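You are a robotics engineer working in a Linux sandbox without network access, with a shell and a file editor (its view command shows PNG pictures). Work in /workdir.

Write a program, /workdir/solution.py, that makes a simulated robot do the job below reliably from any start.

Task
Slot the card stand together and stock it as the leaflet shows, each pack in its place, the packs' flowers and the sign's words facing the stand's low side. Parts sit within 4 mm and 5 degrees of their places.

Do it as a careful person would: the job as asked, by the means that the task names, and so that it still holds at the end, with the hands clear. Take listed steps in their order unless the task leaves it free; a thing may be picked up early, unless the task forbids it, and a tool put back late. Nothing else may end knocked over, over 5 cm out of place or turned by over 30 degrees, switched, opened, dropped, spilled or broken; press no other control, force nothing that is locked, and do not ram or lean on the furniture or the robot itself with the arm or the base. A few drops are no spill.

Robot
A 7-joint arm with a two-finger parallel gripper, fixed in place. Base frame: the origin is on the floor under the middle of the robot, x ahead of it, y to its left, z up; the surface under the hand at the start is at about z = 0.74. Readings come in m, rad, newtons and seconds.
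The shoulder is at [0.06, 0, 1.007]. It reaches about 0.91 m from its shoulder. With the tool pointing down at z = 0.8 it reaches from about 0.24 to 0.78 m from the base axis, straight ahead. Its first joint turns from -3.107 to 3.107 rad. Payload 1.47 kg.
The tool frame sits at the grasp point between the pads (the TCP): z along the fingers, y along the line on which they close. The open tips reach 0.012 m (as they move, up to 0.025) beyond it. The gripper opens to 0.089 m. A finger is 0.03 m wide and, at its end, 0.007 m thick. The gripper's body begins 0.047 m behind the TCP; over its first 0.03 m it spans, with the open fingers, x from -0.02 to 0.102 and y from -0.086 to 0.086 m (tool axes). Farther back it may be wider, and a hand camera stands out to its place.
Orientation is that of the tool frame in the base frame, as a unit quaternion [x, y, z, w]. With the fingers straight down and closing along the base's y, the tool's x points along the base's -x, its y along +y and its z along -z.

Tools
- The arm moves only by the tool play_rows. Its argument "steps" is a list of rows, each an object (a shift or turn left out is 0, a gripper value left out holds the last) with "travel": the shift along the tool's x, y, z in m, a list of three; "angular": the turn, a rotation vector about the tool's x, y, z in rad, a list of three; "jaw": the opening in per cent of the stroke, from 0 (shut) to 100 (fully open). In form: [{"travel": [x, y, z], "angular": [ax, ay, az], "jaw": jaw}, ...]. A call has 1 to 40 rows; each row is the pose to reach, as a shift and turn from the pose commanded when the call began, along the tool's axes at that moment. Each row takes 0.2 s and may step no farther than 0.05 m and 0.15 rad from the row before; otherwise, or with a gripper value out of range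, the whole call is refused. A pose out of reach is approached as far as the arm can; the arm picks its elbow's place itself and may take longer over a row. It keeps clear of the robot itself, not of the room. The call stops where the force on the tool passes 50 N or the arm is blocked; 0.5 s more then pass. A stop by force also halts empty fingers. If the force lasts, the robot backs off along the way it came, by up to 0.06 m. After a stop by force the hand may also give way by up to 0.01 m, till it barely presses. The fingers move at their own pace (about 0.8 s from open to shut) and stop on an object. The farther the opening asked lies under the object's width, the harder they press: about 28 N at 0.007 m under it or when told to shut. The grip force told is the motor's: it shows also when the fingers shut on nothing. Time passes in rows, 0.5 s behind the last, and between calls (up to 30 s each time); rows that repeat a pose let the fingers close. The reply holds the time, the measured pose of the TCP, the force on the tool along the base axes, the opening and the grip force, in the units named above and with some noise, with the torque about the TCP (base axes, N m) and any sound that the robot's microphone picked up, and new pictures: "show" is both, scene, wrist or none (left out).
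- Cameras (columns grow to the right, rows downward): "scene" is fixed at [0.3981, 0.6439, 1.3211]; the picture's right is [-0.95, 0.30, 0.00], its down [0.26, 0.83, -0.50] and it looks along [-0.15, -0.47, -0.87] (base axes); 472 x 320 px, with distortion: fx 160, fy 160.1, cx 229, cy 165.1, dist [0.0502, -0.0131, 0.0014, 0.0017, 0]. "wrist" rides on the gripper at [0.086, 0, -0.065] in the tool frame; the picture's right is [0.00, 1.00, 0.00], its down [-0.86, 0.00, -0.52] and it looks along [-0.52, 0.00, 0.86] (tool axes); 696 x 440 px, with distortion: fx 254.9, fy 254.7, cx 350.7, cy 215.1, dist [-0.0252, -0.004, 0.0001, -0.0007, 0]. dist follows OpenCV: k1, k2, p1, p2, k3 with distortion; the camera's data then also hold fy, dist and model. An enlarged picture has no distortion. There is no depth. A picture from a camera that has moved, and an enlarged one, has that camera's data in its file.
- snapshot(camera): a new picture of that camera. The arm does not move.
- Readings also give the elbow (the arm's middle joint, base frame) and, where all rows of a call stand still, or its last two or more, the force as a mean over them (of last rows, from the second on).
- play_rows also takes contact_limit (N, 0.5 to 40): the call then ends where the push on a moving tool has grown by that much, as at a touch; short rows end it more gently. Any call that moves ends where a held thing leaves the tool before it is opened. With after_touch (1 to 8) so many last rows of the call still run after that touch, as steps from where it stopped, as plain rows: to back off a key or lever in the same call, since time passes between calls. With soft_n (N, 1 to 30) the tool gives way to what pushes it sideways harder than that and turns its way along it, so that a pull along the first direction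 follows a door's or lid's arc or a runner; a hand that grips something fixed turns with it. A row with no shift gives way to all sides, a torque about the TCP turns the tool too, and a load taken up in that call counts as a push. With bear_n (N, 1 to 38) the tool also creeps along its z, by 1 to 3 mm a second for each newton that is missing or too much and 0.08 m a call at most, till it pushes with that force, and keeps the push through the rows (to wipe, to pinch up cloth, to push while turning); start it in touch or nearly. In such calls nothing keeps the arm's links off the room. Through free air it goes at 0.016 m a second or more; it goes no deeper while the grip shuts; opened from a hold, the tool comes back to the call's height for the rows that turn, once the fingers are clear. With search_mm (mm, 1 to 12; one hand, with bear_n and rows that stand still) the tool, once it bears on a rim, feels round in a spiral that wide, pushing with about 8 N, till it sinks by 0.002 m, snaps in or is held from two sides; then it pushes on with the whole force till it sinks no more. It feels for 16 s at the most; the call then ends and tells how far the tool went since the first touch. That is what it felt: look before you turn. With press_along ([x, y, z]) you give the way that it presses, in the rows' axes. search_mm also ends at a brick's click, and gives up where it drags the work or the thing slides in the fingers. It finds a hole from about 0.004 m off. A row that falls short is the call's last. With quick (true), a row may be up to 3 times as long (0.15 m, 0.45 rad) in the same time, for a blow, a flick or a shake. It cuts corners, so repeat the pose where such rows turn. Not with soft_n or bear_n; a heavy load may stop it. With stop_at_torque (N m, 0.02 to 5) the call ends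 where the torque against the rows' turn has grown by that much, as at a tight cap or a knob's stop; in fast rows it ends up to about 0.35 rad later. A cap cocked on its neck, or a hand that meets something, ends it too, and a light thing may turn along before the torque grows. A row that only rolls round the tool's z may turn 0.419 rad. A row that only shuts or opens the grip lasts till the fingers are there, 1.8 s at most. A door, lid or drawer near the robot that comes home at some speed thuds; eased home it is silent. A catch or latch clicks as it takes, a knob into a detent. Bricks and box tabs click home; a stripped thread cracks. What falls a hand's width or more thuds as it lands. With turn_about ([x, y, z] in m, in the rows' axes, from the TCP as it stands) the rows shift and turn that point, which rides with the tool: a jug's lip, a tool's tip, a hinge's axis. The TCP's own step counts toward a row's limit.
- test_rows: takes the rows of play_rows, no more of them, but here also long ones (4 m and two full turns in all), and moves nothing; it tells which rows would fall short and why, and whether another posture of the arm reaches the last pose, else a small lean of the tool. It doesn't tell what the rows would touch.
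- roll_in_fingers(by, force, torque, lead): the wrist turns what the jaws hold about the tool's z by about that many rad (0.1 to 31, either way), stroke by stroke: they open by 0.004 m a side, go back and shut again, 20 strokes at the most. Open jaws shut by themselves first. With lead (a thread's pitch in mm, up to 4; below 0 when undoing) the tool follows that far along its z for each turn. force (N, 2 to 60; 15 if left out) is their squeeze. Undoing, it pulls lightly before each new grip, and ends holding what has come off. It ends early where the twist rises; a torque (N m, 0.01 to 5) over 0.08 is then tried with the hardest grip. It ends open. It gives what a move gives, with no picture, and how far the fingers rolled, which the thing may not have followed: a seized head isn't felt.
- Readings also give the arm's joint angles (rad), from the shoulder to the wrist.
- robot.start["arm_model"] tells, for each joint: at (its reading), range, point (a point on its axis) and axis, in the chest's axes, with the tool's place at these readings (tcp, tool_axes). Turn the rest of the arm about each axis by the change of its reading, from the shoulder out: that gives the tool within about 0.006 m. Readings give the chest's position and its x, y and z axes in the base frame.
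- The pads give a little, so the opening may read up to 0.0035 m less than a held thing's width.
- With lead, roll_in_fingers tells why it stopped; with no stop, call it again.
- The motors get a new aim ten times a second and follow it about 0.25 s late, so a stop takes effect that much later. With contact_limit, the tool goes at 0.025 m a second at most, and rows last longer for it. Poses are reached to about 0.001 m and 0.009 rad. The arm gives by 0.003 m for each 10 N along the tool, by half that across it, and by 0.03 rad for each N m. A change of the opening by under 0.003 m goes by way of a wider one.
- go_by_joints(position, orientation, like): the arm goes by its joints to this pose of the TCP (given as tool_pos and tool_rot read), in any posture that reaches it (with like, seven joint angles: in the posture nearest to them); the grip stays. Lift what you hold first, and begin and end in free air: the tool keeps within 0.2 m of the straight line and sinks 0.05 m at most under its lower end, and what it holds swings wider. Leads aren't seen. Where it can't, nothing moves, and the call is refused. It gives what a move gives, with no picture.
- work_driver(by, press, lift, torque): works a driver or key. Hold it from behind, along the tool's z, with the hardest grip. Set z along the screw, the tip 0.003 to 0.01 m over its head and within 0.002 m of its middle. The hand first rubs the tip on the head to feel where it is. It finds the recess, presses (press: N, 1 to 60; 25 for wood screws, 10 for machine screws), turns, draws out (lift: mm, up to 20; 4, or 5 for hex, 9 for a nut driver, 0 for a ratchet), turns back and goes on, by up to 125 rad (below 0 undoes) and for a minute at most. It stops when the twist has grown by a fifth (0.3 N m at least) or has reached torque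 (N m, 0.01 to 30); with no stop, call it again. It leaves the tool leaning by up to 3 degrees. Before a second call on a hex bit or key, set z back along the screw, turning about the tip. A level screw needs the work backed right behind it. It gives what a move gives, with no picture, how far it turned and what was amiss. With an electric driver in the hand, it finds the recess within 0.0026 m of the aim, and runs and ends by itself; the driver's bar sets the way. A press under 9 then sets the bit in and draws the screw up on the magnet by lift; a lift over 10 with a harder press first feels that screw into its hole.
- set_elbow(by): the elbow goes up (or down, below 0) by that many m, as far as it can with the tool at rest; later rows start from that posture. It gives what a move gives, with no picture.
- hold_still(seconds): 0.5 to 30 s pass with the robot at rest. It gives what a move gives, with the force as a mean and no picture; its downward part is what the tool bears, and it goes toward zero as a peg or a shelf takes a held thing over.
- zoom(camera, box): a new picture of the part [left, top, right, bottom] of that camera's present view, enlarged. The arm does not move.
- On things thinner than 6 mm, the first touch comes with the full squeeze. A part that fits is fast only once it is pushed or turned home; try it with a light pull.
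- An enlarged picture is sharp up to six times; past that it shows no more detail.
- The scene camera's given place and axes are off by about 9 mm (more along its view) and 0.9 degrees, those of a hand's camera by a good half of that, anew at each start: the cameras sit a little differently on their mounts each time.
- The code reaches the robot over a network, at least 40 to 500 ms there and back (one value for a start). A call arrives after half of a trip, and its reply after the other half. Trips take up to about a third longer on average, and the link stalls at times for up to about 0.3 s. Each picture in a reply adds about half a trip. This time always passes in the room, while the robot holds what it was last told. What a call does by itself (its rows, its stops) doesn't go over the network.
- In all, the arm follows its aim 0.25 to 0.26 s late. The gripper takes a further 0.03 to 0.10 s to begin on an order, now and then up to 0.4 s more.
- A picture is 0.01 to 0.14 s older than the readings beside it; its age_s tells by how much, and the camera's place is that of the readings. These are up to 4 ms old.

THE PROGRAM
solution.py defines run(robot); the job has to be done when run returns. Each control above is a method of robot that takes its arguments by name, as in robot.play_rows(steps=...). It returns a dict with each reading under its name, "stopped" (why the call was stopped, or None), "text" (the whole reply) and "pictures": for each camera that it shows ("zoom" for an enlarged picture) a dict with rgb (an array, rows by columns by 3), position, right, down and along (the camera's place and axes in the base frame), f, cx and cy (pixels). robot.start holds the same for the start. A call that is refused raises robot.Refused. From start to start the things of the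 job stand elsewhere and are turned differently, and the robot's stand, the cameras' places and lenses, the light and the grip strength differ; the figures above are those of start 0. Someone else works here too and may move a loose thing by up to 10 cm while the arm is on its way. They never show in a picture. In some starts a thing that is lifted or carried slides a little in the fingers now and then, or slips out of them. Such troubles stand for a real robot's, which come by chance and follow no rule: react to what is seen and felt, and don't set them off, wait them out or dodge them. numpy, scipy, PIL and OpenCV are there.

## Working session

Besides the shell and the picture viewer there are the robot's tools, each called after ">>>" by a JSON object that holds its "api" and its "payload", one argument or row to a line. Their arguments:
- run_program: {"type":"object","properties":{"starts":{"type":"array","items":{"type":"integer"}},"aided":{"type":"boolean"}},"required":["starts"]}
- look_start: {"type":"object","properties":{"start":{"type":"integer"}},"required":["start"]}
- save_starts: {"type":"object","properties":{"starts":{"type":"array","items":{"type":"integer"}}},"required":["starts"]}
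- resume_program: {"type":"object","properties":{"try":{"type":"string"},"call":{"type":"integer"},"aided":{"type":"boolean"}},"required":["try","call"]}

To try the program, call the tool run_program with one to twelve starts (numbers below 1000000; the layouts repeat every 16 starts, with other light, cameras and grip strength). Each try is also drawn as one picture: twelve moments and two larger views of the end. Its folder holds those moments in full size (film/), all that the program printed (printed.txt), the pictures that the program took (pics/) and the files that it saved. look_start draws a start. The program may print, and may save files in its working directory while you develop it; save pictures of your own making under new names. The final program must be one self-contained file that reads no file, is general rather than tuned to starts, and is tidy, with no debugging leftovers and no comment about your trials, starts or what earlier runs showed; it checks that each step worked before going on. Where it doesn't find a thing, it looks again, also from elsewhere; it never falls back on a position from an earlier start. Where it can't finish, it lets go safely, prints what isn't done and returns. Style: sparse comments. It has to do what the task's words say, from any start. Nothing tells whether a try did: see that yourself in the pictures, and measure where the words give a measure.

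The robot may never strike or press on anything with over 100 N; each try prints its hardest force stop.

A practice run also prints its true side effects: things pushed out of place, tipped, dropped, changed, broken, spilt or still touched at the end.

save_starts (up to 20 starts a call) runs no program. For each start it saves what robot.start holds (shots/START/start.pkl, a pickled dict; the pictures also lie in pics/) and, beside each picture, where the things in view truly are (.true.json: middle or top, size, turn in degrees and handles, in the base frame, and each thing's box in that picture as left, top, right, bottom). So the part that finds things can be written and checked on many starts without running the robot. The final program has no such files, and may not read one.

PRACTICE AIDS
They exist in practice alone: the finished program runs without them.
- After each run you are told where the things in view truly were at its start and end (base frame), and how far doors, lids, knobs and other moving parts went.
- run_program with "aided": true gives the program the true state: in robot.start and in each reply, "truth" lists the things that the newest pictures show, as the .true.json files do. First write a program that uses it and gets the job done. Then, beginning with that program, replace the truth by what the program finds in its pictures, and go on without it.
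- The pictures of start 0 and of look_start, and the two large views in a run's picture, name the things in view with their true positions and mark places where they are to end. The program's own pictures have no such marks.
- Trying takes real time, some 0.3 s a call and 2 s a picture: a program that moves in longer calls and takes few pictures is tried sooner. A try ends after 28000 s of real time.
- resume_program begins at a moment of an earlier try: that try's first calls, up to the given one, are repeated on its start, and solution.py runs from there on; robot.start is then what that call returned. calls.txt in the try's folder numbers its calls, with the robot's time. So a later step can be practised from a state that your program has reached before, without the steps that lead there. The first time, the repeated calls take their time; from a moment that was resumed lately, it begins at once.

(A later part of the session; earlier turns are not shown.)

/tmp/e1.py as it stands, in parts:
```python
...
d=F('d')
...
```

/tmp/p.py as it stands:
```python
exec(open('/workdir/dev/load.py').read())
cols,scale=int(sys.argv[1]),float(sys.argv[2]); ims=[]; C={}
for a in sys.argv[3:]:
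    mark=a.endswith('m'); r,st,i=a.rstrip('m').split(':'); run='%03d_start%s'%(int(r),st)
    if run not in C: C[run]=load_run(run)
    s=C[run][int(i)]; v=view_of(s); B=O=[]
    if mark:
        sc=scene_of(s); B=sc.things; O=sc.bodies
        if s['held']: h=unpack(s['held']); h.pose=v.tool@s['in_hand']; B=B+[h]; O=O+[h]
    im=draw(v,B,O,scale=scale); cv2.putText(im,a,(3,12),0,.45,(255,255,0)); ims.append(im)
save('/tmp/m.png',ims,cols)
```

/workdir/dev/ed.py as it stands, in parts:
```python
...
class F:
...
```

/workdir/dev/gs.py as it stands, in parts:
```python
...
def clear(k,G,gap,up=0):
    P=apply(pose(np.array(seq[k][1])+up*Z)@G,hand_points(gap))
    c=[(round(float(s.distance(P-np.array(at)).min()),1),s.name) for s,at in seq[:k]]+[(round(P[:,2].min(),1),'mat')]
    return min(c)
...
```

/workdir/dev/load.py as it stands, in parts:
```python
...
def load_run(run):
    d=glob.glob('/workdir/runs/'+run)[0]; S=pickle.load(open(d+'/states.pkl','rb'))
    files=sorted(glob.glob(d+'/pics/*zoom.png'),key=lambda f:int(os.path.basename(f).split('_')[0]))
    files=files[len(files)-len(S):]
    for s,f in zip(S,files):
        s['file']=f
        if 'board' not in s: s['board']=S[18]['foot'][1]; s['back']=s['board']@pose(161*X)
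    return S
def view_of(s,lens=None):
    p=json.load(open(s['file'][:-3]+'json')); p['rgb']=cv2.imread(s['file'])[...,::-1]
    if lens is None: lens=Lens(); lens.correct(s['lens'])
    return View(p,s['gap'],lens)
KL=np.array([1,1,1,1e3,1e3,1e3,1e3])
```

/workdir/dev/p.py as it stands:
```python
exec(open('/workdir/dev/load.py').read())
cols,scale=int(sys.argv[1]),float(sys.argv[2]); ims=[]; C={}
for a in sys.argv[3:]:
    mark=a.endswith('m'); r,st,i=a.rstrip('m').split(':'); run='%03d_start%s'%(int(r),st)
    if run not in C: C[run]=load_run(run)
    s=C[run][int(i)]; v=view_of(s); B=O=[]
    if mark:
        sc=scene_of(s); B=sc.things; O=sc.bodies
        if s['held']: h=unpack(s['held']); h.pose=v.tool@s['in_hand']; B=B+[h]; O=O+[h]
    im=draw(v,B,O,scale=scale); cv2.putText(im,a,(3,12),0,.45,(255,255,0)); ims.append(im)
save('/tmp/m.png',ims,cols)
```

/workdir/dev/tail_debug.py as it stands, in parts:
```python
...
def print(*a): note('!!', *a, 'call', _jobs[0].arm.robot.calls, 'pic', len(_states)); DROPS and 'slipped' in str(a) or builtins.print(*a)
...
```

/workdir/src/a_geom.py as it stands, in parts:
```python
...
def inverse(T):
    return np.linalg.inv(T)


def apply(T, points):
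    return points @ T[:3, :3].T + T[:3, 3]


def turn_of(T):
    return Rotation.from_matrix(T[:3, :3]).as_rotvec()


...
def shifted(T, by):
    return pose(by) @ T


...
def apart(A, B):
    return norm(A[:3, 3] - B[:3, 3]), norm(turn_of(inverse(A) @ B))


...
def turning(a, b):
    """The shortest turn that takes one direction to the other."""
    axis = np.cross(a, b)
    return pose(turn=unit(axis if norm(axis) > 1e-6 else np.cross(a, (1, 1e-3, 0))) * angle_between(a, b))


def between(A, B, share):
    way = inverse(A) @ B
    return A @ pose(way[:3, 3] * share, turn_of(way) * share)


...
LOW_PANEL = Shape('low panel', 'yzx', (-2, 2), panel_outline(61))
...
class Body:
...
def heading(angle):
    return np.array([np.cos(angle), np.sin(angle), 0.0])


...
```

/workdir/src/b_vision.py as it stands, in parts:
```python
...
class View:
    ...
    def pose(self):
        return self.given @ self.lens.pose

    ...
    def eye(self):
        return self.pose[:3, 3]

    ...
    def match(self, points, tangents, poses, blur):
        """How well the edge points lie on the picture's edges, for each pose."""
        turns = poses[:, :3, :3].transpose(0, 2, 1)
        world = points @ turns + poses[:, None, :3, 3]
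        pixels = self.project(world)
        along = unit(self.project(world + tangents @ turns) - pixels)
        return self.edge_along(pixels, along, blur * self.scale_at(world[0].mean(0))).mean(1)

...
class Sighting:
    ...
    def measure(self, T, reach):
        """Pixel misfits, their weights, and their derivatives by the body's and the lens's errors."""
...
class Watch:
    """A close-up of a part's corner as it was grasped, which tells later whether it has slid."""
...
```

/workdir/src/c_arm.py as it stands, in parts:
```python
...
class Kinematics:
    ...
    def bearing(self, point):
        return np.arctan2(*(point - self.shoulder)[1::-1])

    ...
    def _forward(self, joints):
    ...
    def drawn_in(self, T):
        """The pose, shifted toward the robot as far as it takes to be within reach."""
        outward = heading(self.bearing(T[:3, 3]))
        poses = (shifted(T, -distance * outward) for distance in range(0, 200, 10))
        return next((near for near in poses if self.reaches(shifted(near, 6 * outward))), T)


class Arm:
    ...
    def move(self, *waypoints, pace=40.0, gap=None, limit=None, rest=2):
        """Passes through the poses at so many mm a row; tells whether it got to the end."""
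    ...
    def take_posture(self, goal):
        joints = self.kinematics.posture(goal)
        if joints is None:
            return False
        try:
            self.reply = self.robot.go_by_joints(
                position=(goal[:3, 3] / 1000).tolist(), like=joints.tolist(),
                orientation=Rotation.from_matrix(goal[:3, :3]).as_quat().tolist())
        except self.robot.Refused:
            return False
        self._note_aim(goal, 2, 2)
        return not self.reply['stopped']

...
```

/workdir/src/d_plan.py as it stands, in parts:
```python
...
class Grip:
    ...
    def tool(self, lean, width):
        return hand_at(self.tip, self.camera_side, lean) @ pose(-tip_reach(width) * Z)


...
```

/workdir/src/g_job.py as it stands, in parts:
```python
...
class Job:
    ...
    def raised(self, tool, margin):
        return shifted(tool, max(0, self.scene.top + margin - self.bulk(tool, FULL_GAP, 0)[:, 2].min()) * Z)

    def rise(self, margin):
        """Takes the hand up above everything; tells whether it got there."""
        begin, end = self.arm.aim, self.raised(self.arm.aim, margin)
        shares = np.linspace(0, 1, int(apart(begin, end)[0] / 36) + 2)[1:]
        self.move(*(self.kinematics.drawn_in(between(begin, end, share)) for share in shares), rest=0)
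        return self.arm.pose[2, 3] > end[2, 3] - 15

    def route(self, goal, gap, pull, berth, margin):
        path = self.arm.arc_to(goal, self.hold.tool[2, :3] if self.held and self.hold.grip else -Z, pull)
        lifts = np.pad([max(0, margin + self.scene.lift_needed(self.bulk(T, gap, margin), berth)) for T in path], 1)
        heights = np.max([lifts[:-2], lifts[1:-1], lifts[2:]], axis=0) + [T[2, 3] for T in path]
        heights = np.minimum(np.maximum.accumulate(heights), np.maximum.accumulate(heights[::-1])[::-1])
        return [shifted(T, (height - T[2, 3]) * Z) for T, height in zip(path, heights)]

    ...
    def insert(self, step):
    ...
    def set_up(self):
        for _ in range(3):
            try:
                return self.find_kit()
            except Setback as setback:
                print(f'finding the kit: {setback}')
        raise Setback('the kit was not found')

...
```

```bash
cd /workdir && sed -n '/^low panel/,/Traceback/p' runs/035_start422/log.txt | cut -c1-150 | head; sed -n '/^class Watch/,$p' src/b_vision.py; sed -n '/def nearest_edges/,/^def fit/p' src/b_vision.py; python3 - <<'E'
import pickle
print(len(pickle.load(open('/workdir/runs/035_start422/states.pkl','rb'))))
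E
sed -n '501,509p' runs/035_start431/replies.txt | cut -c1-420
```

```text
low panel 777.0 call 391
  hold True 4.0 18.0 [-0.    0.   75.05] [127.28 127.28   0.  ] lean 0
  look 0.96 [0.11 0.5  0.04] [ 0.06  0.15 -0.02]
  gap 4.0 4.0 [0.1, 0.0, 0.4] [ 0.36 -0.02 -0.46] [ 0.36  0.17 -0.11]
    TRUE SLIP low panel [-0.57  2.   -4.2 ] 0
!! Stopped: zero-size array to reduction operation maximum which has no identity. call 398 pic 128
Traceback (most recent call last):
class Watch:
    """A close-up of a part's corner as it was grasped, which tells later whether it has slid."""

    def __init__(self, body, view, others, axis):
        self.in_hand = inverse(view.tool) @ body.pose
        self.sighting = sighting = Sighting(body, view, others)
        self.misfit, _, _, hits = sighting.measure(body.pose, 1.0)
        self.clear = (hits > 0.9) & (sighting.weights == 1) & (abs(sighting.tangents @ axis) > 0.9)

    def has_slid(self, view, others):
        sighting, T = copy(self.sighting), view.tool @ self.in_hand
        sighting.view = view
        watched = self.clear & view.sees(apply(T, sighting.points), others)
        if not watched.any():
            return False
        misfit, weights, slopes, _ = sighting.measure(T, 1.0)
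        steady = (weights > 0) & (abs(misfit - self.misfit) < 0.5 * norm(slopes[:, :3]))
        note('  watch', watched.sum(), round(steady[watched].mean(), 2))  #dbg
        return steady[watched].mean() < 0.4


def colours_on(body, points, normal, view, others, brightest=255):
    """Colours of those points of one face that the view shows."""
    world = apply(body.pose, points)
    seen = view.sees(world, [b for b in others if b is not body])
    seen &= unit(view.eye - world) @ body.pose[:3, :3] @ normal > 0.2
    colours = view.rgb[view.cell(view.project(world[seen]))]
    return colours[colours.max(1) <= brightest]


def tint_of(rgb):
    """Colour without brightness, as a complex number whose angle is the hue."""
    return np.log(rgb + 8.0) @ np.exp(2j * np.pi / 3 * np.arange(3))
    def nearest_edges(self, pixels, normals, reach):
        """Offset to the likeliest edge along each normal, and that edge's contrast."""
        half = np.ceil(reach.max() * 1.5) + 1
        steps = np.arange(-half, half + 0.1, 0.5)
        along = normals[:, ::-1] * (1, -1)
        profile = 0
        for k in (-1.5, -0.5, 0.5, 1.5):
            at = (pixels + k * along)[:, None] + steps[:, None] * normals[:, None]
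            profile = profile + cv2.remap(self.rgb, at.astype(np.float32), None, cv2.INTER_CUBIC,
                                          borderMode=cv2.BORDER_REPLICATE) / 4
        slope = norm(profile[:, 3:] - profile[:, :-3]) / 1.5
        a, b, c = slope[:, :-2], slope[:, 1:-1], slope[:, 2:]
        offsets = steps[2:-3] + 0.25 + 0.25 * (a - c) / np.minimum(a - 2 * b + c, -1e-6)
        merit = ((b >= a) & (b > c)) * b ** 0.7 * np.exp(-0.5 * (offsets / reach[:, None]) ** 2)
        best = np.arange(len(b)), merit.argmax(1)
        return offsets[best].clip(-half, half), b[best] * (merit[best] > 0)


class Sighting:
    """The edge points of one body, and of those that ride on it, that one view shows."""

    def __init__(self, body, view, others, floor=-np.inf):
        self.view, rows = view, []
        for member in (body, *body.riders):
            shape, world = member.shape, member.points
            to_eye = unit(apply(inverse(member.pose), view.eye) - shape.points)
            facing = np.maximum((to_eye * shape.first).sum(1), (to_eye * shape.second).sum(1))
            keep = (facing > 0.08) & (world[:, 2] > floor)
            keep[keep] = view.sees(world[keep], [member] + [b for b in others if b is not member])
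            into = inverse(body.pose) @ member.pose
            rows.append((apply(into, shape.points[keep]), shape.tangents[keep] @ into[:3, :3].T,
                         np.where(shape.outer[keep], 1.0, 0.15)))
        self.points, self.tangents, self.weights = map(np.concatenate, zip(*rows))

    def scores(self, poses, blur):
        pick = slice(None, None, len(self.points) // 250 + 1)
        return len(self.points) * np.concatenate(
            [self.view.match(self.points[pick], self.tangents[pick], poses[i:i + 2000], blur)
             for i in range(0, len(poses), 2000)])

    def measure(self, T, reach):
        """Pixel misfits, their weights, and their derivatives by the body's and the lens's errors."""
        view = self.view
        world = apply(T, self.points)
        q, pixels = view.local(world), view.project(world)
        normals = unit(view.project(world + self.tangents @ T[:3, :3].T) - pixels)[:, ::-1] * (1, -1)
        scale = view.f / np.maximum(q[:, 2], 20)
        window = (reach * scale).clip(1.0, 25)
        misfit, contrast = view.nearest_edges(pixels, normals, window)
        slant = (normals * q[:, :2]).sum(1) / q[:, 2]
        pull = scale[:, None] * np.column_stack([normals, -slant])
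        on_body = pull @ view.pose[:3, :3].T @ T[:3, :3]
        slopes = np.column_stack([on_body, np.cross(self.points, on_body),
                                  -pull, -np.cross(q, pull), view.f * slant])
        clear = ((contrast - 3) / 6).clip(0, 1) * (view.bare[view.cell(pixels + misfit[:, None] * normals)] < 3)
        spread = 0.6 + 0.15 * scale
        weights = self.weights * clear / spread ** 2 / (1 + (2 * misfit / window) ** 2) ** 2
        hits = clear * (abs(misfit) < 0.6 + 0.45 * scale)
        return misfit, weights, slopes, hits


def sightings_of(body, views, others, floor):
    found = [Sighting(body, view, others, floor) for view in views]
    return [s for s in found if len(s.points) >= 8]


def perturbed(T, twists, pivot):
    moves = np.tile(np.eye(4), (len(twists), 1, 1))
    moves[:, :3, :3] = Rotation.from_rotvec(twists[:, 3:]).as_matrix()
    moves[:, :3, 3] = twists[:, :3] + pivot - moves[:, :3, :3] @ pivot
    return T @ moves


def search(body, views, others, spread, floor=-np.inf, pivot=np.zeros(3), count=700, seeds=None):
    """Moves the body to the pose within about the spread whose edges match best."""
    sightings = sightings_of(body, views, others, floor)
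    if not sightings:
        return
    random = np.random.default_rng(0)
    spread = np.array(spread, float)
    best, blur = np.zeros((1, 6)) if seeds is None else seeds, spread[:3].max() / 3
    for share in (1, 0.35, 0.12) if seeds is None else (1, 1, 0.35, 0.12):
        twists = best[random.integers(len(best), size=count)] + random.normal(size=(count, 6)) * spread * share
        twists = np.vstack([best, twists])
        poses = perturbed(body.pose, twists, pivot)
        order = np.argsort(-sum(s.scores(poses, blur * share ** 0.7) for s in sightings))
        best = twists[order[:count // 60]]
    body.pose = poses[order[0]]


def fit(body, views, others, spread, floor=-np.inf, pivot=np.zeros(3), prior=None,
128
501 play_rows ['advance', 'pick'] 11 {'clock': 1051.0, 'tool_pos': [0.2524, 0.3267, 0.7754], 'force': [0.6, 0.0, -0.4], 'finger_gap': 0.073, 'grip_force': 0.0, 'joint angles': [2.69, -0.632, -1.742, 2.896, 0.569, -0.447, -1.887], 'stopped': None} []
502 play_rows ['advance', 'pick', 'set_gap'] 2 {'clock': 1052.4, 'tool_pos': [0.2522, 0.3266, 0.7756], 'force': [-0.5, 0.0, 0.2], 'finger_gap': 0.061, 'grip_force': 28.1, 'joint angles': [2.688, -0.632, -1.74, 2.897, 0.571, -0.447, -1.887], 'stopped': None} []
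503 play_rows ['pick', 'draw_out'] 6 {'clock': 1054.2, 'tool_pos': [0.2469, 0.3231, 0.7966], 'force': [0.3, 0.3, -1.3], 'finger_gap': 0.061, 'grip_force': 28.0, 'joint angles': [2.515, -0.541, -1.534, 2.93, 0.609, -0.353, -1.841], 'stopped': None} []
504 play_rows ['travel', 'approach'] 28 {'clock': 1061.1, 'tool_pos': [0.2162, 0.4584, 0.9463], 'force': [-0.2, -0.4, 0.3], 'finger_gap': 0.061, 'grip_force': 27.2, 'joint angles': [0.005, -0.284, 1.593, 2.599, 1.166, -0.363, -3.051], 'stopped': None} ["out of reach, approached as far as the arm can: row 20 (row 20: the arm would meet the robot's body; short by 0.011 m and 0.052 rad)"]
505 play_rows ['swing_over', 'rise'] 10 {'clock': 1062.8, 'tool_pos': [0.2164, 0.4581, 0.9464], 'force': [0.2, 0.6, -0.5], 'finger_gap': 0.061, 'grip_force': 27.2, 'joint angles': [0.007, -0.283, 1.592, 2.601, 1.166, -0.365, -3.051], 'stopped': None} ["out of reach, approached as far as the arm can: row 1 (row 1: the arm would meet the robot's body; short by 0.034 m and 0.0 rad)"]
506 play_rows ['complete', 'recover'] 4 {'clock': 1063.9, 'tool_pos': [0.2165, 0.4584, 0.9476], 'force': [0.1, 0.0, -0.5], 'finger_gap': 0.061, 'grip_force': 27.2, 'joint angles': [0.016, -0.288, 1.583, 2.599, 1.171, -0.358, -3.056], 'stopped': None} ["out of reach, approached as far as the arm can: row 2 (row 2: the arm would meet the robot's body; short by 0.005 m and 0.0 rad)"]
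507 zoom ['recover', 'find_stand', '_new_picture', 'picture'] 0 {'clock': None, 'tool_pos': None, 'force': None, 'finger_gap': None, 'grip_force': None, 'joint angles': None, 'stopped': None} []
508 play_rows ['travel', 'approach'] 12 {'clock': 1066.4, 'tool_pos': [0.2164, 0.4584, 0.9475], 'force': [0.4, -0.7, -0.2], 'finger_gap': 0.061, 'grip_force': 27.5, 'joint angles': [0.016, -0.288, 1.583, 2.599, 1.171, -0.358, -3.056], 'stopped': None} ["out of reach, approached as far as the arm can: row 1 (row 1: the arm would meet the robot's body; short by 0.004 m and 0.0 rad)"]
509 play_rows ['swing_over', 'rise'] 10 {'clock': 1068.1, 'tool_pos': [0.2164, 0.4584, 0.9475], 'force': [-0.1, -1.1, -0.1], 'finger_gap': 0.061, 'grip_force': 27.6, 'joint angles': [0.016, -0.288, 1.583, 2.599, 1.171, -0.358, -3.056], 'stopped': None} ["out of reach, approached as far as the arm can: row 1 (row 1: the arm would meet the robot's body; short by 0.034 m and 0.0 rad)"]
```

```bash
cd /workdir && python3 dev/p.py 3 0.7 35:422:126m 35:422:127m 35:431:120m 35:431:128m 35:431:133m 35:431:137m; sed -n '392,398p' runs/035_start422/replies.txt | cut -c1-330; grep -h 'TRUE SLIP low' runs/03*/log.txt | head
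```

```text
392 play_rows ['travel', 'approach'] 18 {'clock': 782.3, 'tool_pos': [0.1914, 0.6143, 0.8974], 'force': [0.1, 0.5, 0.3], 'finger_gap': 0.0175, 'grip_force': 0.0, 'joint angles': [1.196, 0.607, 0.225, 1.412, -0.141, 1.133, -0.913], 'stopped': None} []
393 zoom ['advance', 'look_again', '_new_picture', 'picture'] 0 {'clock': None, 'tool_pos': None, 'force': None, 'finger_gap': None, 'grip_force': None, 'joint angles': None, 'stopped': None} []
394 play_rows ['travel', 'approach'] 6 {'clock': 784.2, 'tool_pos': [0.2265, 0.6502, 0.8769], 'force': [0.0, 0.3, 0.3], 'finger_gap': 0.0175, 'grip_force': 0.0, 'joint angles': [1.196, 0.81, 0.208, 1.133, -0.161, 1.211, -0.958], 'stopped': None} []
395 play_rows ['advance', 'pick'] 2 {'clock': 785.2, 'tool_pos': [0.2264, 0.6501, 0.8769], 'force': [0.2, 1.7, 0.1], 'finger_gap': 0.0175, 'grip_force': 0.0, 'joint angles': [1.196, 0.81, 0.208, 1.133, -0.161, 1.211, -0.958], 'stopped': None} []
396 play_rows ['advance', 'pick'] 11 {'clock': 788.0, 'tool_pos': [0.2262, 0.6513, 0.8319], 'force': [0.7, 0.7, 0.2], 'finger_gap': 0.0175, 'grip_force': 0.0, 'joint angles': [1.19, 0.866, 0.208, 1.168, -0.168, 1.131, -0.955], 'stopped': None} []
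397 play_rows ['advance', 'pick', 'set_gap'] 2 {'clock': 789.4, 'tool_pos': [0.2263, 0.6513, 0.832], 'force': [0.1, 0.0, 0.4], 'finger_gap': 0.004, 'grip_force': 25.2, 'joint angles': [1.19, 0.866, 0.208, 1.168, -0.168, 1.129, -0.955], 'stopped': None} []
398 zoom ['pick', 'close_up', '_new_picture', 'picture'] 0 {'clock': None, 'tool_pos': None, 'force': None, 'finger_gap': None, 'grip_force': None, 'joint angles': None, 'stopped': None} []
    TRUE SLIP low panel [29.66 -0.16  2.45] 0
    TRUE SLIP low panel [-0.57  2.   -4.2 ] 0
    TRUE SLIP low panel [-0.64  1.56 -2.78] 1
```

View /tmp/m.png

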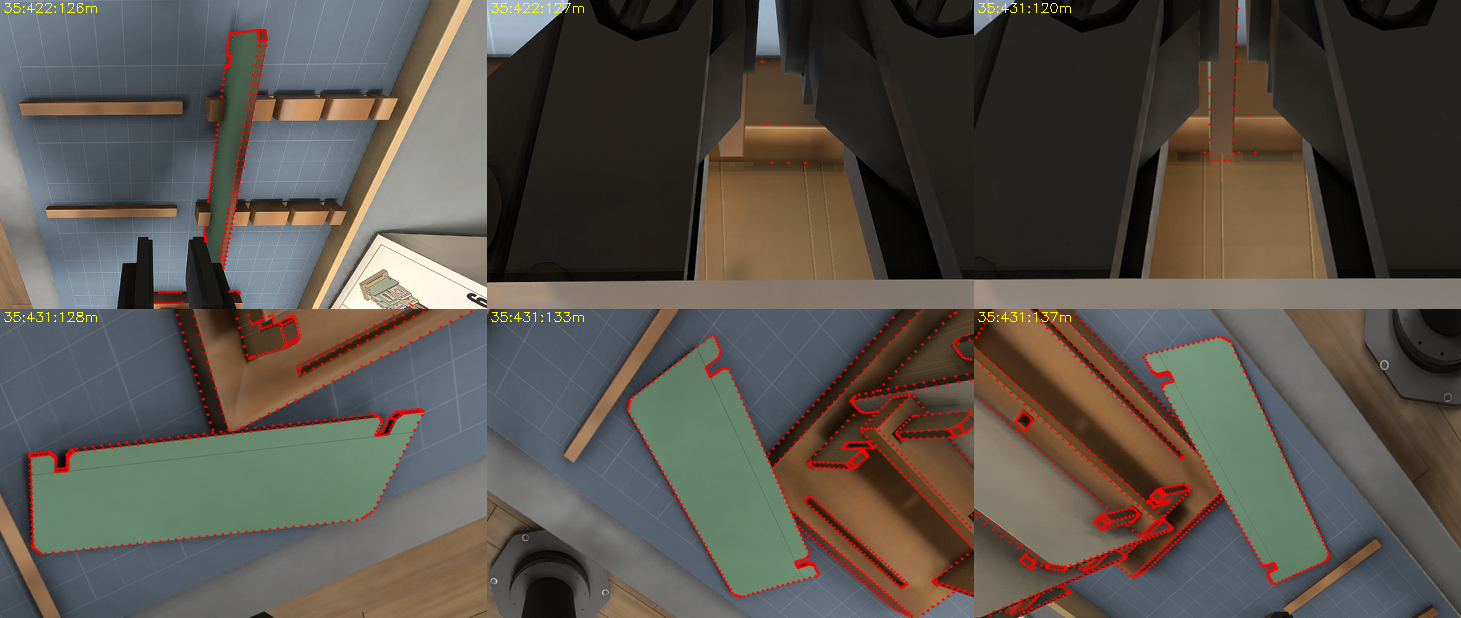

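```bash
cd /workdir && cat > dev/scoops.py <<'E'
import re,glob,collections,sys
C=collections.defaultdict(list)
for f in sorted(glob.glob('/workdir/runs/0[2-9]*/log.txt')):
    if int(f.split('/')[-2][:3])<int(sys.argv[1]): continue
    L=open(f).read().split('\n'); step=''
    for i,l in enumerate(L):
        m=re.match(r'^(\w[\w ]+) [\d.]+ call',l)
        if m: step=m.group(1).split()[-1] if 'panel' not in l else m.group(1).split()[-2]
        if l.startswith('  hold False'):
            sk=abs(float(re.findall(r'\[([^\]]*)\]',L[i-1])[1].split()[0])) if L[i-1].startswith('  scoop') else 0
            w=float(l.split()[2]); r='?'
            for k in L[i+1:i+14]:
                if k.startswith('  set'): r='+'; break
                if k.startswith('!!'): r='c' if 'close' in k else 's' if 'slipped' in k else 'o'; break
            C[(step,round(sk),w>19)].append(r)
for k in sorted(C): print(k,''.join(C[k]))
E
python3 dev/scoops.py 22; cat > solution.py <<'E'
import numpy as np
from scipy.spatial.transform import Rotation
def run(robot):
    def show(r): print([r[k] for k in ('tool_pos', 'joint angles', 'elbow', 'finger_gap', 'stopped')], [l[:160] for l in r['text'].split('\n') if 'short' in l])
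    r = robot.set_elbow(by=0.3); show(r)
    up = Rotation.from_quat(r['tool_rot']).inv().apply([0, 0, 1])
    r = robot.play_rows(steps=[{'travel': (up * .035 * k).tolist()} for k in range(1, 7)]); show(r)
E
```

```text
('divider', 0, False) +++++++s++++++++++++++++++++++++++++++++++++++++++
('divider', 0, True) ++++++++++++++
('low', 0, False) +++++++++
('low', 0, True) ++++co
('low', 30, False) +
('low', 40, False) +ccc
('pack', 0, False) +++++++++++++++s++++++
('pack', 0, True) +c+++++++s+++++++++++++++++++++++++++++++o+o+++++++++
('shelf', 0, True) s+
('side', 0, False) ++++++c+
('side', 0, True) +++
('side', 40, False) +sc+ccc+
('sign', 0, False) +++++++++++++++++++++++++++
('sign', 0, True) +++
('sign', 30, False) +
('tall', 0, False) ++cc++++++++++++
('tall', 30, False) +++
('tall', 40, False) s++++ccccccccccccs++
```

>>> {"api": "resume_program", "payload": {
  "try": "035_start431",
  "call": 505,
  "aided": true
}}

```text
start 431: the program ran to its end; ended at 1064 s after 2 calls; force stops 0; side effects: card stand panel0 is still touched; picture: runs/036_start431/film.png
truly, at the start (base frame, m): stepped side middle [0.535, 0.349, 0.819], turned 45.0 degrees; stepped side middle [0.568, 0.316, 0.819], turned -135.0 degrees; low panel middle [0.191, 0.615, 0.782], turned -45.0 degrees; tall panel middle [0.217, 0.641, 0.797], turned -45.0 degrees; tall panel middle [0.243, 0.668, 0.797], turned -45.0 degrees; tall panel middle [0.269, 0.694, 0.797], turned -45.0 degrees; stand shelf middle [0.153, 0.578, 0.761], turned -44.0 degrees; divider middle [0.393, 0.209, 0.782], turned 45.0 degrees; stand shelf middle [0.121, 0.545, 0.761], turned -47.0 degrees; divider middle [0.425, 0.177, 0.782], turned 45.0 degrees; stand shelf middle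 [0.088, 0.513, 0.761], turned -44.0 degrees; divider middle [0.457, 0.146, 0.782], turned 45.0 degrees; pink card pack middle [0.685, 0.194, 0.804], turned -45.0 degrees; green card pack middle [0.657, 0.301, 0.804], turned -45.0 degrees; yellow card pack middle [0.646, 0.156, 0.804], turned -45.0 degrees; blue card pack middle [0.724, 0.233, 0.804], turned -45.0 degrees
truly, at the end (base frame, m): stepped side middle [0.32, 0.467, 0.82], turned 45.0 degrees; stepped side middle [0.439, 0.349, 0.82], turned 45.0 degrees; low panel middle [0.203, 0.483, 0.881], turned -31.0 degrees; tall panel middle [0.371, 0.399, 0.816], turned -45.0 degrees; tall panel middle [0.389, 0.417, 0.846], turned -45.0 degrees; tall panel middle [0.407, 0.436, 0.876], turned -45.0 degrees; stand shelf middle [0.398, 0.426, 0.859], turned -45.0 degrees; divider middle [0.393, 0.209, 0.782], turned 45.0 degrees; stand shelf middle [0.38, 0.408, 0.829], turned -45.0 degrees; divider middle [0.425, 0.177, 0.782], turned 45.0 degrees; stand shelf middle [0.361, 0.389, 0.799], turned -45.0 degrees; divider middle [0.457, 0.146, 0.782], turned 45.0 degrees; pink card pack middle [0.685, 0.194, 0.804], turned -45.0 degrees; green card pack middle [0.657, 0.301, 0.804], turned -45.0 degrees; yellow card pack middle [0.646, 0.156, 0.804], turned -45.0 degrees; blue card pack middle [0.724, 0.233, 0.804], turned -45.0 degrees
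[[0.2164, 0.4581, 0.9463], [0.007, -0.283, 1.592, 2.601, 1.166, -0.365, -3.051], [-0.0235, 0.0501, 1.2873], 0.0611, None] []
[[0.2164, 0.4581, 0.9463], [0.007, -0.283, 1.592, 2.601, 1.166, -0.365, -3.051], [-0.0235, 0.0501, 1.2873], 0.0611, None] ["out of reach, approached as far as the arm can: row 1 (row 1: the arm would meet the robot's body; short by 0.036 m and 0.0 rad)"]
```

```bash
cd /workdir && grep -c 'did not get there' runs/0[23]*/log.txt | grep -v ':0'; grep -h "'swing_over', 'rise'" runs/02[2-9]*/replies.txt runs/03*/replies.txt | grep 'short by' | grep -v '0.216[45], 0.458' | sed 's/.*tool_pos.: //; s/.force.*joint angles//; s/out of reach, approached as far as the arm can//' | cut -c1-230 | head -12; cat > solution.py <<'E'
import numpy as np
from scipy.spatial.transform import Rotation
def run(robot):
    def show(r): print([r[k] for k in ('tool_pos', 'joint angles', 'stopped')], [l[48:160] for l in r['text'].split('\n') if 'short' in l])
    r = robot.start
    for _ in range(4):
        s = np.sign(r['joint angles'][6])
        r = robot.play_rows(steps=[{'angular': [0, 0, -s * .125 * k]} for k in (1, 2)]); show(r)
        up = Rotation.from_quat(r['tool_rot']).inv().apply([0, 0, 1.2 - r['tool_pos'][2]])
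        r = robot.play_rows(steps=[{'travel': (up * k / 7).tolist()} for k in range(1, 8)]); show(r)
        if r['tool_pos'][2] > 1.19: break
E
```

```text
runs/020_start32/log.txt:5
runs/020_start36/log.txt:1
runs/021_start54/log.txt:1
runs/023_start87/log.txt:1
runs/023_start91/log.txt:4
runs/035_start431/log.txt:8
```

>>> {"api": "resume_program", "payload": {
  "try": "035_start431",
  "call": 505,
  "aided": true
}}

```text
start 431: the program ran to its end; ended at 1073 s after 8 calls; force stops 0; side effects: card stand panel0 is still touched; picture: runs/037_start431/film.png
truly, at the start (base frame, m): stepped side middle [0.535, 0.349, 0.819], turned 45.0 degrees; stepped side middle [0.568, 0.316, 0.819], turned -135.0 degrees; low panel middle [0.191, 0.615, 0.782], turned -45.0 degrees; tall panel middle [0.217, 0.641, 0.797], turned -45.0 degrees; tall panel middle [0.243, 0.668, 0.797], turned -45.0 degrees; tall panel middle [0.269, 0.694, 0.797], turned -45.0 degrees; stand shelf middle [0.153, 0.578, 0.761], turned -44.0 degrees; divider middle [0.393, 0.209, 0.782], turned 45.0 degrees; stand shelf middle [0.121, 0.545, 0.761], turned -47.0 degrees; divider middle [0.425, 0.177, 0.782], turned 45.0 degrees; stand shelf middle [0.088, 0.513, 0.761], turned -44.0 degrees; divider middle [0.457, 0.146, 0.782], turned 45.0 degrees; pink card pack middle [0.685, 0.194, 0.804], turned -45.0 degrees; green card pack middle [0.657, 0.301, 0.804], turned -45.0 degrees; yellow card pack middle [0.646, 0.156, 0.804], turned -45.0 degrees; blue card pack middle [0.724, 0.233, 0.804], turned -45.0 degrees
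truly, at the end (base frame, m): stepped side middle [0.32, 0.467, 0.82], turned 45.0 degrees; stepped side middle [0.439, 0.349, 0.82], turned 45.0 degrees; low panel middle [0.201, 0.52, 1.054], turned -63.0 degrees; tall panel middle [0.371, 0.399, 0.816], turned -45.0 degrees; tall panel middle [0.389, 0.417, 0.846], turned -45.0 degrees; tall panel middle [0.407, 0.436, 0.876], turned -45.0 degrees; stand shelf middle [0.398, 0.426, 0.859], turned -45.0 degrees; divider middle [0.393, 0.209, 0.782], turned 45.0 degrees; stand shelf middle [0.38, 0.408, 0.829], turned -45.0 degrees; divider middle [0.425, 0.177, 0.782], turned 45.0 degrees; stand shelf middle [0.361, 0.389, 0.799], turned -45.0 degrees; divider middle [0.457, 0.146, 0.782], turned 45.0 degrees; pink card pack middle [0.685, 0.194, 0.804], turned -45.0 degrees; green card pack middle [0.657, 0.301, 0.804], turned -45.0 degrees; yellow card pack middle [0.646, 0.156, 0.804], turned -45.0 degrees; blue card pack middle [0.724, 0.233, 0.804], turned -45.0 degrees
[[0.2171, 0.4588, 0.9466], [0.005, -0.305, 1.588, 2.597, 1.168, -0.342, -2.794], None] []
[[0.217, 0.4587, 0.9461], [0.007, -0.316, 1.583, 2.604, 1.141, -0.333, -2.763], "stopped in row 1: the arm was blocked (arm near the robot's body); the commanded pose is now the measured one"] ["row 1 (row 1: the arm would meet the robot's body; short by 0.037 m and 0.0 rad)"]
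[[0.2171, 0.459, 0.9459], [-0.007, -0.297, 1.6, 2.597, 1.161, -0.353, -2.543], None] []
[[0.2164, 0.4594, 0.9743], [0.211, -0.131, 1.426, 2.449, 1.585, -0.473, -3.07], None] ["row 1 (row 1: the arm would meet the robot's body; short by 0.008 m and 0.0 rad)"]
[[0.2172, 0.4589, 0.9736], [0.199, -0.122, 1.44, 2.447, 1.585, -0.483, -2.827], None] []
[[0.2176, 0.4608, 1.0148], [3.051, -0.319, -1.278, 2.347, 1.555, -0.894, -3.054], None] ['row 2 (row 2: joint 1, 7 at its end (1 is at the shoulder); short by 0.022 m and 0.017 rad)']
[[0.2178, 0.4592, 1.0157], [2.932, -0.237, -1.187, 2.342, 1.62, -0.813, -2.822], None] []
[[0.2174, 0.4582, 1.0841], [3.061, -0.492, -1.152, 2.171, 1.651, -1.119, -3.061], None] ['row 3 (row 3: joint 1, 7 at its end (1 is at the shoulder); short by 0.011 m and 0.017 rad)']
```

```bash
cd /workdir && python3 - <<'E'
import sys; sys.path.insert(0,'dev')
from ed import F
c=F('c')
c.r('''

class Arm:
''','''
    def hoisted(self, joints, height):
        """Poses on a way straight up for which the wrist's joints need not turn."""
        joints = np.array(joints)
        for _ in range(int(height / 20) + 1):
            T, axes, points = self._forward(joints)
            joints[:4] += np.linalg.lstsq(np.cross(axes, T[:3, 3] - points)[:4].T, 20 * Z, rcond=0.05)[0]
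            yield self._forward(joints)[0]


class Arm:
''')
g=F('g')
g.r('''        self.move(*(self.kinematics.drawn_in(between(begin, end, share)) for share in shares), rest=0)
''','''        if not self.move(*(self.kinematics.drawn_in(between(begin, end, share)) for share in shares), rest=0):
            note('  hoist', self.arm.reply['joint angles'])  #dbg
            self.move(*self.kinematics.hoisted(self.arm.reply['joint angles'], (end - self.arm.pose)[2, 3] + 20))
''')
b=F('b')
b.r('''        self.misfit, _, _, hits = sighting.measure(body.pose, 1.0)
        self.clear = (hits > 0.9) & (sighting.weights == 1) & (abs(sighting.tangents @ axis) > 0.9)

    def has_slid(self, view, others):
''','''        self.clear = (sighting.weights == 1) & (abs(sighting.tangents @ axis) > 0.9)
        if self.clear.any():
            self.misfit, _, _, hits = sighting.measure(body.pose, 1.0)
            self.clear &= hits > 0.9

    def has_slid(self, view, others):
''')
import pickle,base64
S=pickle.load(open('runs/035_start431/states.pkl','rb'))
src=''.join(open(f'src/{n}').read() for n in ('a_geom.py','b_vision.py','c_arm.py'))
src+='''
import pickle,base64
def note(*a): print(*a)
def run(robot):
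    d=pickle.loads(base64.b64decode(%r))
    a=Arm.__new__(Arm); a.robot,a.reply,a.biases,a.doubt=robot,robot.start,d['biases'],1.0
    k=a.kinematics=Kinematics.__new__(Kinematics); k.__dict__=d['kin']; a.aim=a.pose; first=a.aim
    def show(ok): r=a.reply; print(ok,[r[q] for q in ('tool_pos','joint angles','finger_gap','stopped')],[l[48:160] for l in r['text'].split('\\n') if 'short' in l])
    show(a.move(*k.hoisted(a.reply['joint angles'],230)))
    show(a.take_posture(shifted(first,(-20,120,210))))
'''%base64.b64encode(pickle.dumps({q:S[155][q] for q in('kin','biases')}))
open('solution.py','w').write(src)
E
cat > /tmp/f3.py <<'E'
exec(open('/workdir/dev/load.py').read())
S=load_run('035_start422'); s=S[127]; v=view_of(s); sc=scene_of(s)
b=Body(LOW_PANEL,v.tool@s['in_hand']); w=Watch(b,v,sc.bodies,X); print(len(w.clear), w.has_slid(v,sc.bodies), s['lens']*KL)
E
python3 /tmp/f3.py; grep -h '^lens' runs/0[23]*/log.txt | awk '{gsub(/\[/,"[ "); printf "%s ", $3}'
```

```text
0 False [ -9.74  -1.06 -17.55   8.03  -4.01   6.94   2.04]
-1.6 2.87 -0.99 0.02 2.21 1.92 -0.11 2.86 0.78 2.76 1.81 -4.19 4.36 -1.94 5.21 0.85 -0.56 -0.94 -3.46 -3.87 -1.76 4.23 -3.88 -0.68 3.66 0.77 2.25 2.03 2.82 1.5 -2.01 -2.2 -3.1 -1.5 2.2 -6.59 -3.64 -6.78 2.75 0.83 2.72 -3.03 -3.71 1.24 -0.4 -2.59 -0.69 -1.26 2.46 -6.63 -0.54 0.17 1.7 -4.44 5.96 -6.34 -9.74 1.56 1.94 2.29 -4.08 -3.06 
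```

>>> {"api": "resume_program", "payload": {
  "try": "035_start431",
  "call": 505,
  "aided": true
}}

```text
start 431: the program ran to its end; ended at 1064 s after 2 calls; force stops 0; side effects: card stand panel0 is still touched; picture: runs/038_start431/film.png
truly, at the start (base frame, m): stepped side middle [0.535, 0.349, 0.819], turned 45.0 degrees; stepped side middle [0.568, 0.316, 0.819], turned -135.0 degrees; low panel middle [0.191, 0.615, 0.782], turned -45.0 degrees; tall panel middle [0.217, 0.641, 0.797], turned -45.0 degrees; tall panel middle [0.243, 0.668, 0.797], turned -45.0 degrees; tall panel middle [0.269, 0.694, 0.797], turned -45.0 degrees; stand shelf middle [0.153, 0.578, 0.761], turned -44.0 degrees; divider middle [0.393, 0.209, 0.782], turned 45.0 degrees; stand shelf middle [0.121, 0.545, 0.761], turned -47.0 degrees; divider middle [0.425, 0.177, 0.782], turned 45.0 degrees; stand shelf middle [0.088, 0.513, 0.761], turned -44.0 degrees; divider middle [0.457, 0.146, 0.782], turned 45.0 degrees; pink card pack middle [0.685, 0.194, 0.804], turned -45.0 degrees; green card pack middle [0.657, 0.301, 0.804], turned -45.0 degrees; yellow card pack middle [0.646, 0.156, 0.804], turned -45.0 degrees; blue card pack middle [0.724, 0.233, 0.804], turned -45.0 degrees
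truly, at the end (base frame, m): stepped side middle [0.32, 0.467, 0.82], turned 45.0 degrees; stepped side middle [0.439, 0.349, 0.82], turned 45.0 degrees; low panel middle [0.203, 0.483, 0.881], turned -31.0 degrees; tall panel middle [0.371, 0.399, 0.816], turned -45.0 degrees; tall panel middle [0.389, 0.417, 0.846], turned -45.0 degrees; tall panel middle [0.407, 0.436, 0.876], turned -45.0 degrees; stand shelf middle [0.398, 0.426, 0.859], turned -45.0 degrees; divider middle [0.393, 0.209, 0.782], turned 45.0 degrees; stand shelf middle [0.38, 0.408, 0.829], turned -45.0 degrees; divider middle [0.425, 0.177, 0.782], turned 45.0 degrees; stand shelf middle [0.361, 0.389, 0.799], turned -45.0 degrees; divider middle [0.457, 0.146, 0.782], turned 45.0 degrees; pink card pack middle [0.685, 0.194, 0.804], turned -45.0 degrees; green card pack middle [0.657, 0.301, 0.804], turned -45.0 degrees; yellow card pack middle [0.646, 0.156, 0.804], turned -45.0 degrees; blue card pack middle [0.724, 0.233, 0.804], turned -45.0 degrees
False [[0.2164, 0.4581, 0.9463], [0.007, -0.283, 1.592, 2.601, 1.166, -0.365, -3.051], 0.0611, None] ["row 1 (row 1: the arm would meet the robot's body; short by 0.026 m and 0.105 rad)"]
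False [[0.2164, 0.4581, 0.9463], [0.007, -0.283, 1.592, 2.601, 1.166, -0.365, -3.051], 0.0611, None] ["row 1 (row 1: the arm would meet the robot's body; short by 0.026 m and 0.105 rad)"]
```

```bash
cd /workdir && python3 - <<'E'
import sys; sys.path.insert(0,'dev')
from ed import F
c=F('c')
c.between('    def hoisted','''

class Arm:''','''    def unfolded(self, joints):
        """Poses through which the hand swings up and out as the elbow alone opens a little."""
        return [self._forward(joints - angle * np.eye(7)[3])[0] for angle in (0.08, 0.16, 0.24)]
''')
t=open('solution.py').read(); tail=t[t.index('\nimport pickle,base64'):]
tail=tail.replace("    show(a.move(*k.hoisted(a.reply['joint angles'],230)))\n","""    for _ in range(3):
        show(a.move(*k.unfolded(a.reply['joint angles']),limit=5))
        ok=a.move(shifted(a.aim,(1160-a.aim[2,3])*Z)); show(ok)
        if ok: break
""")
open('solution.py','w').write(''.join(open(f'src/{n}').read() for n in ('a_geom.py','b_vision.py','c_arm.py')).replace('except self.robot.Refused:\n','except self.robot.Refused as e:\n            print(e)\n')+tail)
E
grep -h REFUSED runs/0[23]*/log.txt | cut -c1-200 | sort | uniq -c | sort -rn | head -5
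```

```text
      1 REFUSED go_by_joints it found no way there; nothing moved
```

>>> {"api": "resume_program", "payload": {
  "try": "035_start431",
  "call": 505,
  "aided": true
}}

```text
start 431: the program ran to its end; ended at 1068 s after 7 calls; force stops 0; side effects: card stand panel0 is still touched; picture: runs/039_start431/film.png
truly, at the start (base frame, m): stepped side middle [0.535, 0.349, 0.819], turned 45.0 degrees; stepped side middle [0.568, 0.316, 0.819], turned -135.0 degrees; low panel middle [0.191, 0.615, 0.782], turned -45.0 degrees; tall panel middle [0.217, 0.641, 0.797], turned -45.0 degrees; tall panel middle [0.243, 0.668, 0.797], turned -45.0 degrees; tall panel middle [0.269, 0.694, 0.797], turned -45.0 degrees; stand shelf middle [0.153, 0.578, 0.761], turned -44.0 degrees; divider middle [0.393, 0.209, 0.782], turned 45.0 degrees; stand shelf middle [0.121, 0.545, 0.761], turned -47.0 degrees; divider middle [0.425, 0.177, 0.782], turned 45.0 degrees; stand shelf middle [0.088, 0.513, 0.761], turned -44.0 degrees; divider middle [0.457, 0.146, 0.782], turned 45.0 degrees; pink card pack middle [0.685, 0.194, 0.804], turned -45.0 degrees; green card pack middle [0.657, 0.301, 0.804], turned -45.0 degrees; yellow card pack middle [0.646, 0.156, 0.804], turned -45.0 degrees; blue card pack middle [0.724, 0.233, 0.804], turned -45.0 degrees
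truly, at the end (base frame, m): stepped side middle [0.32, 0.467, 0.82], turned 45.0 degrees; stepped side middle [0.439, 0.349, 0.82], turned 45.0 degrees; low panel middle [0.2, 0.496, 0.895], turned -33.0 degrees; tall panel middle [0.371, 0.399, 0.816], turned -45.0 degrees; tall panel middle [0.389, 0.417, 0.846], turned -45.0 degrees; tall panel middle [0.407, 0.436, 0.876], turned -45.0 degrees; stand shelf middle [0.398, 0.426, 0.859], turned -45.0 degrees; divider middle [0.393, 0.209, 0.782], turned 45.0 degrees; stand shelf middle [0.38, 0.408, 0.829], turned -45.0 degrees; divider middle [0.425, 0.177, 0.782], turned 45.0 degrees; stand shelf middle [0.361, 0.389, 0.799], turned -45.0 degrees; divider middle [0.457, 0.146, 0.782], turned 45.0 degrees; pink card pack middle [0.685, 0.194, 0.804], turned -45.0 degrees; green card pack middle [0.657, 0.301, 0.804], turned -45.0 degrees; yellow card pack middle [0.646, 0.156, 0.804], turned -45.0 degrees; blue card pack middle [0.724, 0.233, 0.804], turned -45.0 degrees
False [[0.2138, 0.4689, 0.9599], [0.023, -0.307, 1.571, 2.569, 1.175, -0.344, -3.053], 0.0611, None] ["row 1 (row 1: the arm would meet the robot's body; short by 0.006 m and 0.017 rad)"]
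False [[0.2138, 0.4689, 0.9598], [0.023, -0.307, 1.571, 2.569, 1.175, -0.344, -3.053], 0.0611, None] ["row 1 (row 1: the arm would meet the robot's body; short by 0.035 m and 0.0 rad)"]
False [[0.2138, 0.4689, 0.9599], [0.023, -0.307, 1.571, 2.569, 1.175, -0.344, -3.053], 0.0611, None] ["row 1 (row 1: the arm would meet the robot's body; short by 0.023 m and 0.035 rad)"]
False [[0.2138, 0.4689, 0.9599], [0.023, -0.307, 1.571, 2.569, 1.175, -0.344, -3.053], 0.0611, None] ["row 1 (row 1: the arm would meet the robot's body; short by 0.034 m and 0.0 rad)"]
False [[0.2139, 0.4689, 0.9599], [0.023, -0.307, 1.571, 2.569, 1.175, -0.344, -3.053], 0.0611, None] ["row 1 (row 1: the arm would meet the robot's body; short by 0.023 m and 0.035 rad)"]
False [[0.2138, 0.4689, 0.9599], [0.023, -0.307, 1.571, 2.569, 1.175, -0.344, -3.053], 0.0611, None] ["row 1 (row 1: the arm would meet the robot's body; short by 0.035 m and 0.0 rad)"]
it found no way there; nothing moved
False [[0.2138, 0.4689, 0.9599], [0.023, -0.307, 1.571, 2.569, 1.175, -0.344, -3.053], 0.0611, None] ["row 1 (row 1: the arm would meet the robot's body; short by 0.035 m and 0.0 rad)"]
```

```bash
cd /workdir && python3 - <<'E'
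t=open('solution.py').read(); t=t[:t.index('    for _ in range(3):\n        show(a.move(*k.unf')]
t+='''    j=np.array(a.reply['joint angles'])
    def test(name,poses):
        back=inverse(a.aim); rows=[{'travel':((back@T)[:3,3]/1000).tolist(),'angular':turn_of(back@T).tolist()} for T in poses]
        r=robot.test_rows(steps=rows); print(name,(poses[-1]-a.aim)[:3,3].round(),r['text'][:150].replace('\\n',' '))
    S=np.linspace(0,1,9)[1:]
    for name,d in (('j24',(0,.3,0,-.4,0,0,0)),('j247',(0,.3,0,-.4,0,0,.4)),('j47',(0,0,0,-.4,0,0,.5)),('j467',(0,0,0,-.4,0,.5,.3)),('j2467',(0,.3,0,-.5,0,.4,.3))):
        test(name,[k._forward(j+s*np.array(d))[0] for s in S])
    out=heading(k.bearing(a.aim[:3,3]))
    for name,d in (('out',150*out),('out up',150*out+150*Z),('x',150*X),('x up',150*X+150*Z)):
        test(name,[shifted(a.aim,s*d) for s in S])
    flat=pose(a.aim[:3,3])@turning(a.aim[:3,2],-Z)@pose(-a.aim[:3,3])@a.aim
    test('plumb',[between(a.aim,shifted(flat,150*Z),s) for s in S])
'''
open('solution.py','w').write(t)
E
```

```text
(no output)
```

>>> {"api": "resume_program", "payload": {
  "try": "035_start431",
  "call": 505,
  "aided": true
}}

```text
start 431: the program ran to its end; ended at 1064 s after 10 calls; force stops 0; side effects: card stand panel0 is still touched; picture: runs/040_start431/film.png
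truly, at the start (base frame, m): stepped side middle [0.535, 0.349, 0.819], turned 45.0 degrees; stepped side middle [0.568, 0.316, 0.819], turned -135.0 degrees; low panel middle [0.191, 0.615, 0.782], turned -45.0 degrees; tall panel middle [0.217, 0.641, 0.797], turned -45.0 degrees; tall panel middle [0.243, 0.668, 0.797], turned -45.0 degrees; tall panel middle [0.269, 0.694, 0.797], turned -45.0 degrees; stand shelf middle [0.153, 0.578, 0.761], turned -44.0 degrees; divider middle [0.393, 0.209, 0.782], turned 45.0 degrees; stand shelf middle [0.121, 0.545, 0.761], turned -47.0 degrees; divider middle [0.425, 0.177, 0.782], turned 45.0 degrees; stand shelf middle [0.088, 0.513, 0.761], turned -44.0 degrees; divider middle [0.457, 0.146, 0.782], turned 45.0 degrees; pink card pack middle [0.685, 0.194, 0.804], turned -45.0 degrees; green card pack middle [0.657, 0.301, 0.804], turned -45.0 degrees; yellow card pack middle [0.646, 0.156, 0.804], turned -45.0 degrees; blue card pack middle [0.724, 0.233, 0.804], turned -45.0 degrees
truly, at the end (base frame, m): stepped side middle [0.32, 0.467, 0.82], turned 45.0 degrees; stepped side middle [0.439, 0.349, 0.82], turned 45.0 degrees; low panel middle [0.203, 0.483, 0.881], turned -31.0 degrees; tall panel middle [0.371, 0.399, 0.816], turned -45.0 degrees; tall panel middle [0.389, 0.417, 0.846], turned -45.0 degrees; tall panel middle [0.407, 0.436, 0.876], turned -45.0 degrees; stand shelf middle [0.398, 0.426, 0.859], turned -45.0 degrees; divider middle [0.393, 0.209, 0.782], turned 45.0 degrees; stand shelf middle [0.38, 0.408, 0.829], turned -45.0 degrees; divider middle [0.425, 0.177, 0.782], turned 45.0 degrees; stand shelf middle [0.361, 0.389, 0.799], turned -45.0 degrees; divider middle [0.457, 0.146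, 0.782], turned 45.0 degrees; pink card pack middle [0.685, 0.194, 0.804], turned -45.0 degrees; green card pack middle [0.657, 0.301, 0.804], turned -45.0 degrees; yellow card pack middle [0.646, 0.156, 0.804], turned -45.0 degrees; blue card pack middle [0.724, 0.233, 0.804], turned -45.0 degrees
j24 [-26. 121. 145.] every row is in reach
j247 [-26. 121. 145.] every row is in reach
j47 [-57. 121. 182.] would fall short: row 1 (row 1: the arm would meet the robot's body; short by 0.019 m and 0.052 rad; another posture of the arm reaches the last pose)
j467 [-141.  133.   87.] would fall short: row 1, 2, 3, 4, 5, 6, 7, 8 (row 1: the arm would meet the robot's body; short by 0.023 m and 0.07 rad; another posture of the arm re
j2467 [-112.  158.  146.] every row is in reach
out [ 49. 142.   0.] every row is in reach
out up [ 49. 142. 150.] would fall short: row 1, 2, 3, 4, 5, 6, 7, 8 (row 1: the arm would meet the robot's body; short by 0.027 m and 0.0 rad; another posture of the arm rea
x [150.   0.   0.] every row is in reach
x up [150.   0. 150.] would fall short: row 1, 2, 3, 4 (row 1: the arm would meet the robot's body; short by 0.023 m and 0.0 rad; another posture of the arm reaches the las
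plumb [  0.   0. 150.] would fall short: row 1, 2, 3, 4, 5, 6, 7, 8 (row 1: the arm would meet the robot's body; short by 0.02 m and 0.122 rad; another posture of the arm re
```

```bash
cd /workdir && python3 - <<'E'
import sys; sys.path.insert(0,'dev')
from ed import F
c=F('c')
c.between('    def unfolded','''

class Arm:''','''    def unfolded(self, joints):
        """Poses through which the hand swings up and out as a tightly folded arm opens a little."""
        most = np.array([0, 0.18, 0, 0.24, 0, 0, 0.2])
        return [self._forward(joints - k / 4 * np.clip(joints, -most, most))[0] for k in range(1, 5)]
''')
g=F('g')
g.between('    def rise','    def route','''    def rise(self, margin, tries=3):
        """Takes the hand up above everything; tells whether it got there."""
        begin, end = self.arm.aim, self.raised(self.arm.aim, margin)
        shares = np.linspace(0, 1, int(apart(begin, end)[0] / 36) + 2)[1:]
        self.move(*(self.kinematics.drawn_in(between(begin, end, share)) for share in shares), rest=0)
        if self.arm.pose[2, 3] > end[2, 3] - 15:
            return True
        joints = np.array(self.arm.reply['joint angles'])
        if joints[3] < 1.8 or not tries:
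            return False
        note('  unfold', joints)  #dbg
        self.move(*self.kinematics.unfolded(joints), limit=5)
        return self.rise(margin, tries - 1)

''')
t=open('solution.py').read(); tail=t[t.index('\nimport pickle,base64'):t.index("    j=np.array(a.reply['joint angles'])")]
tail+="""    for _ in range(3):
        show(a.move(*k.unfolded(np.array(a.reply['joint angles'])),limit=5))
        ok=a.move(shifted(a.aim,(1160-a.aim[2,3])*Z)); show(ok)
        if ok: break
    show(a.take_posture(shifted(first,(-20,120,210))))
"""
open('solution.py','w').write(''.join(open(f'src/{n}').read() for n in ('a_geom.py','b_vision.py','c_arm.py')).replace('except self.robot.Refused:\n','except self.robot.Refused as e:\n            print(e)\n')+tail)
E
```

```text
(no output)
```

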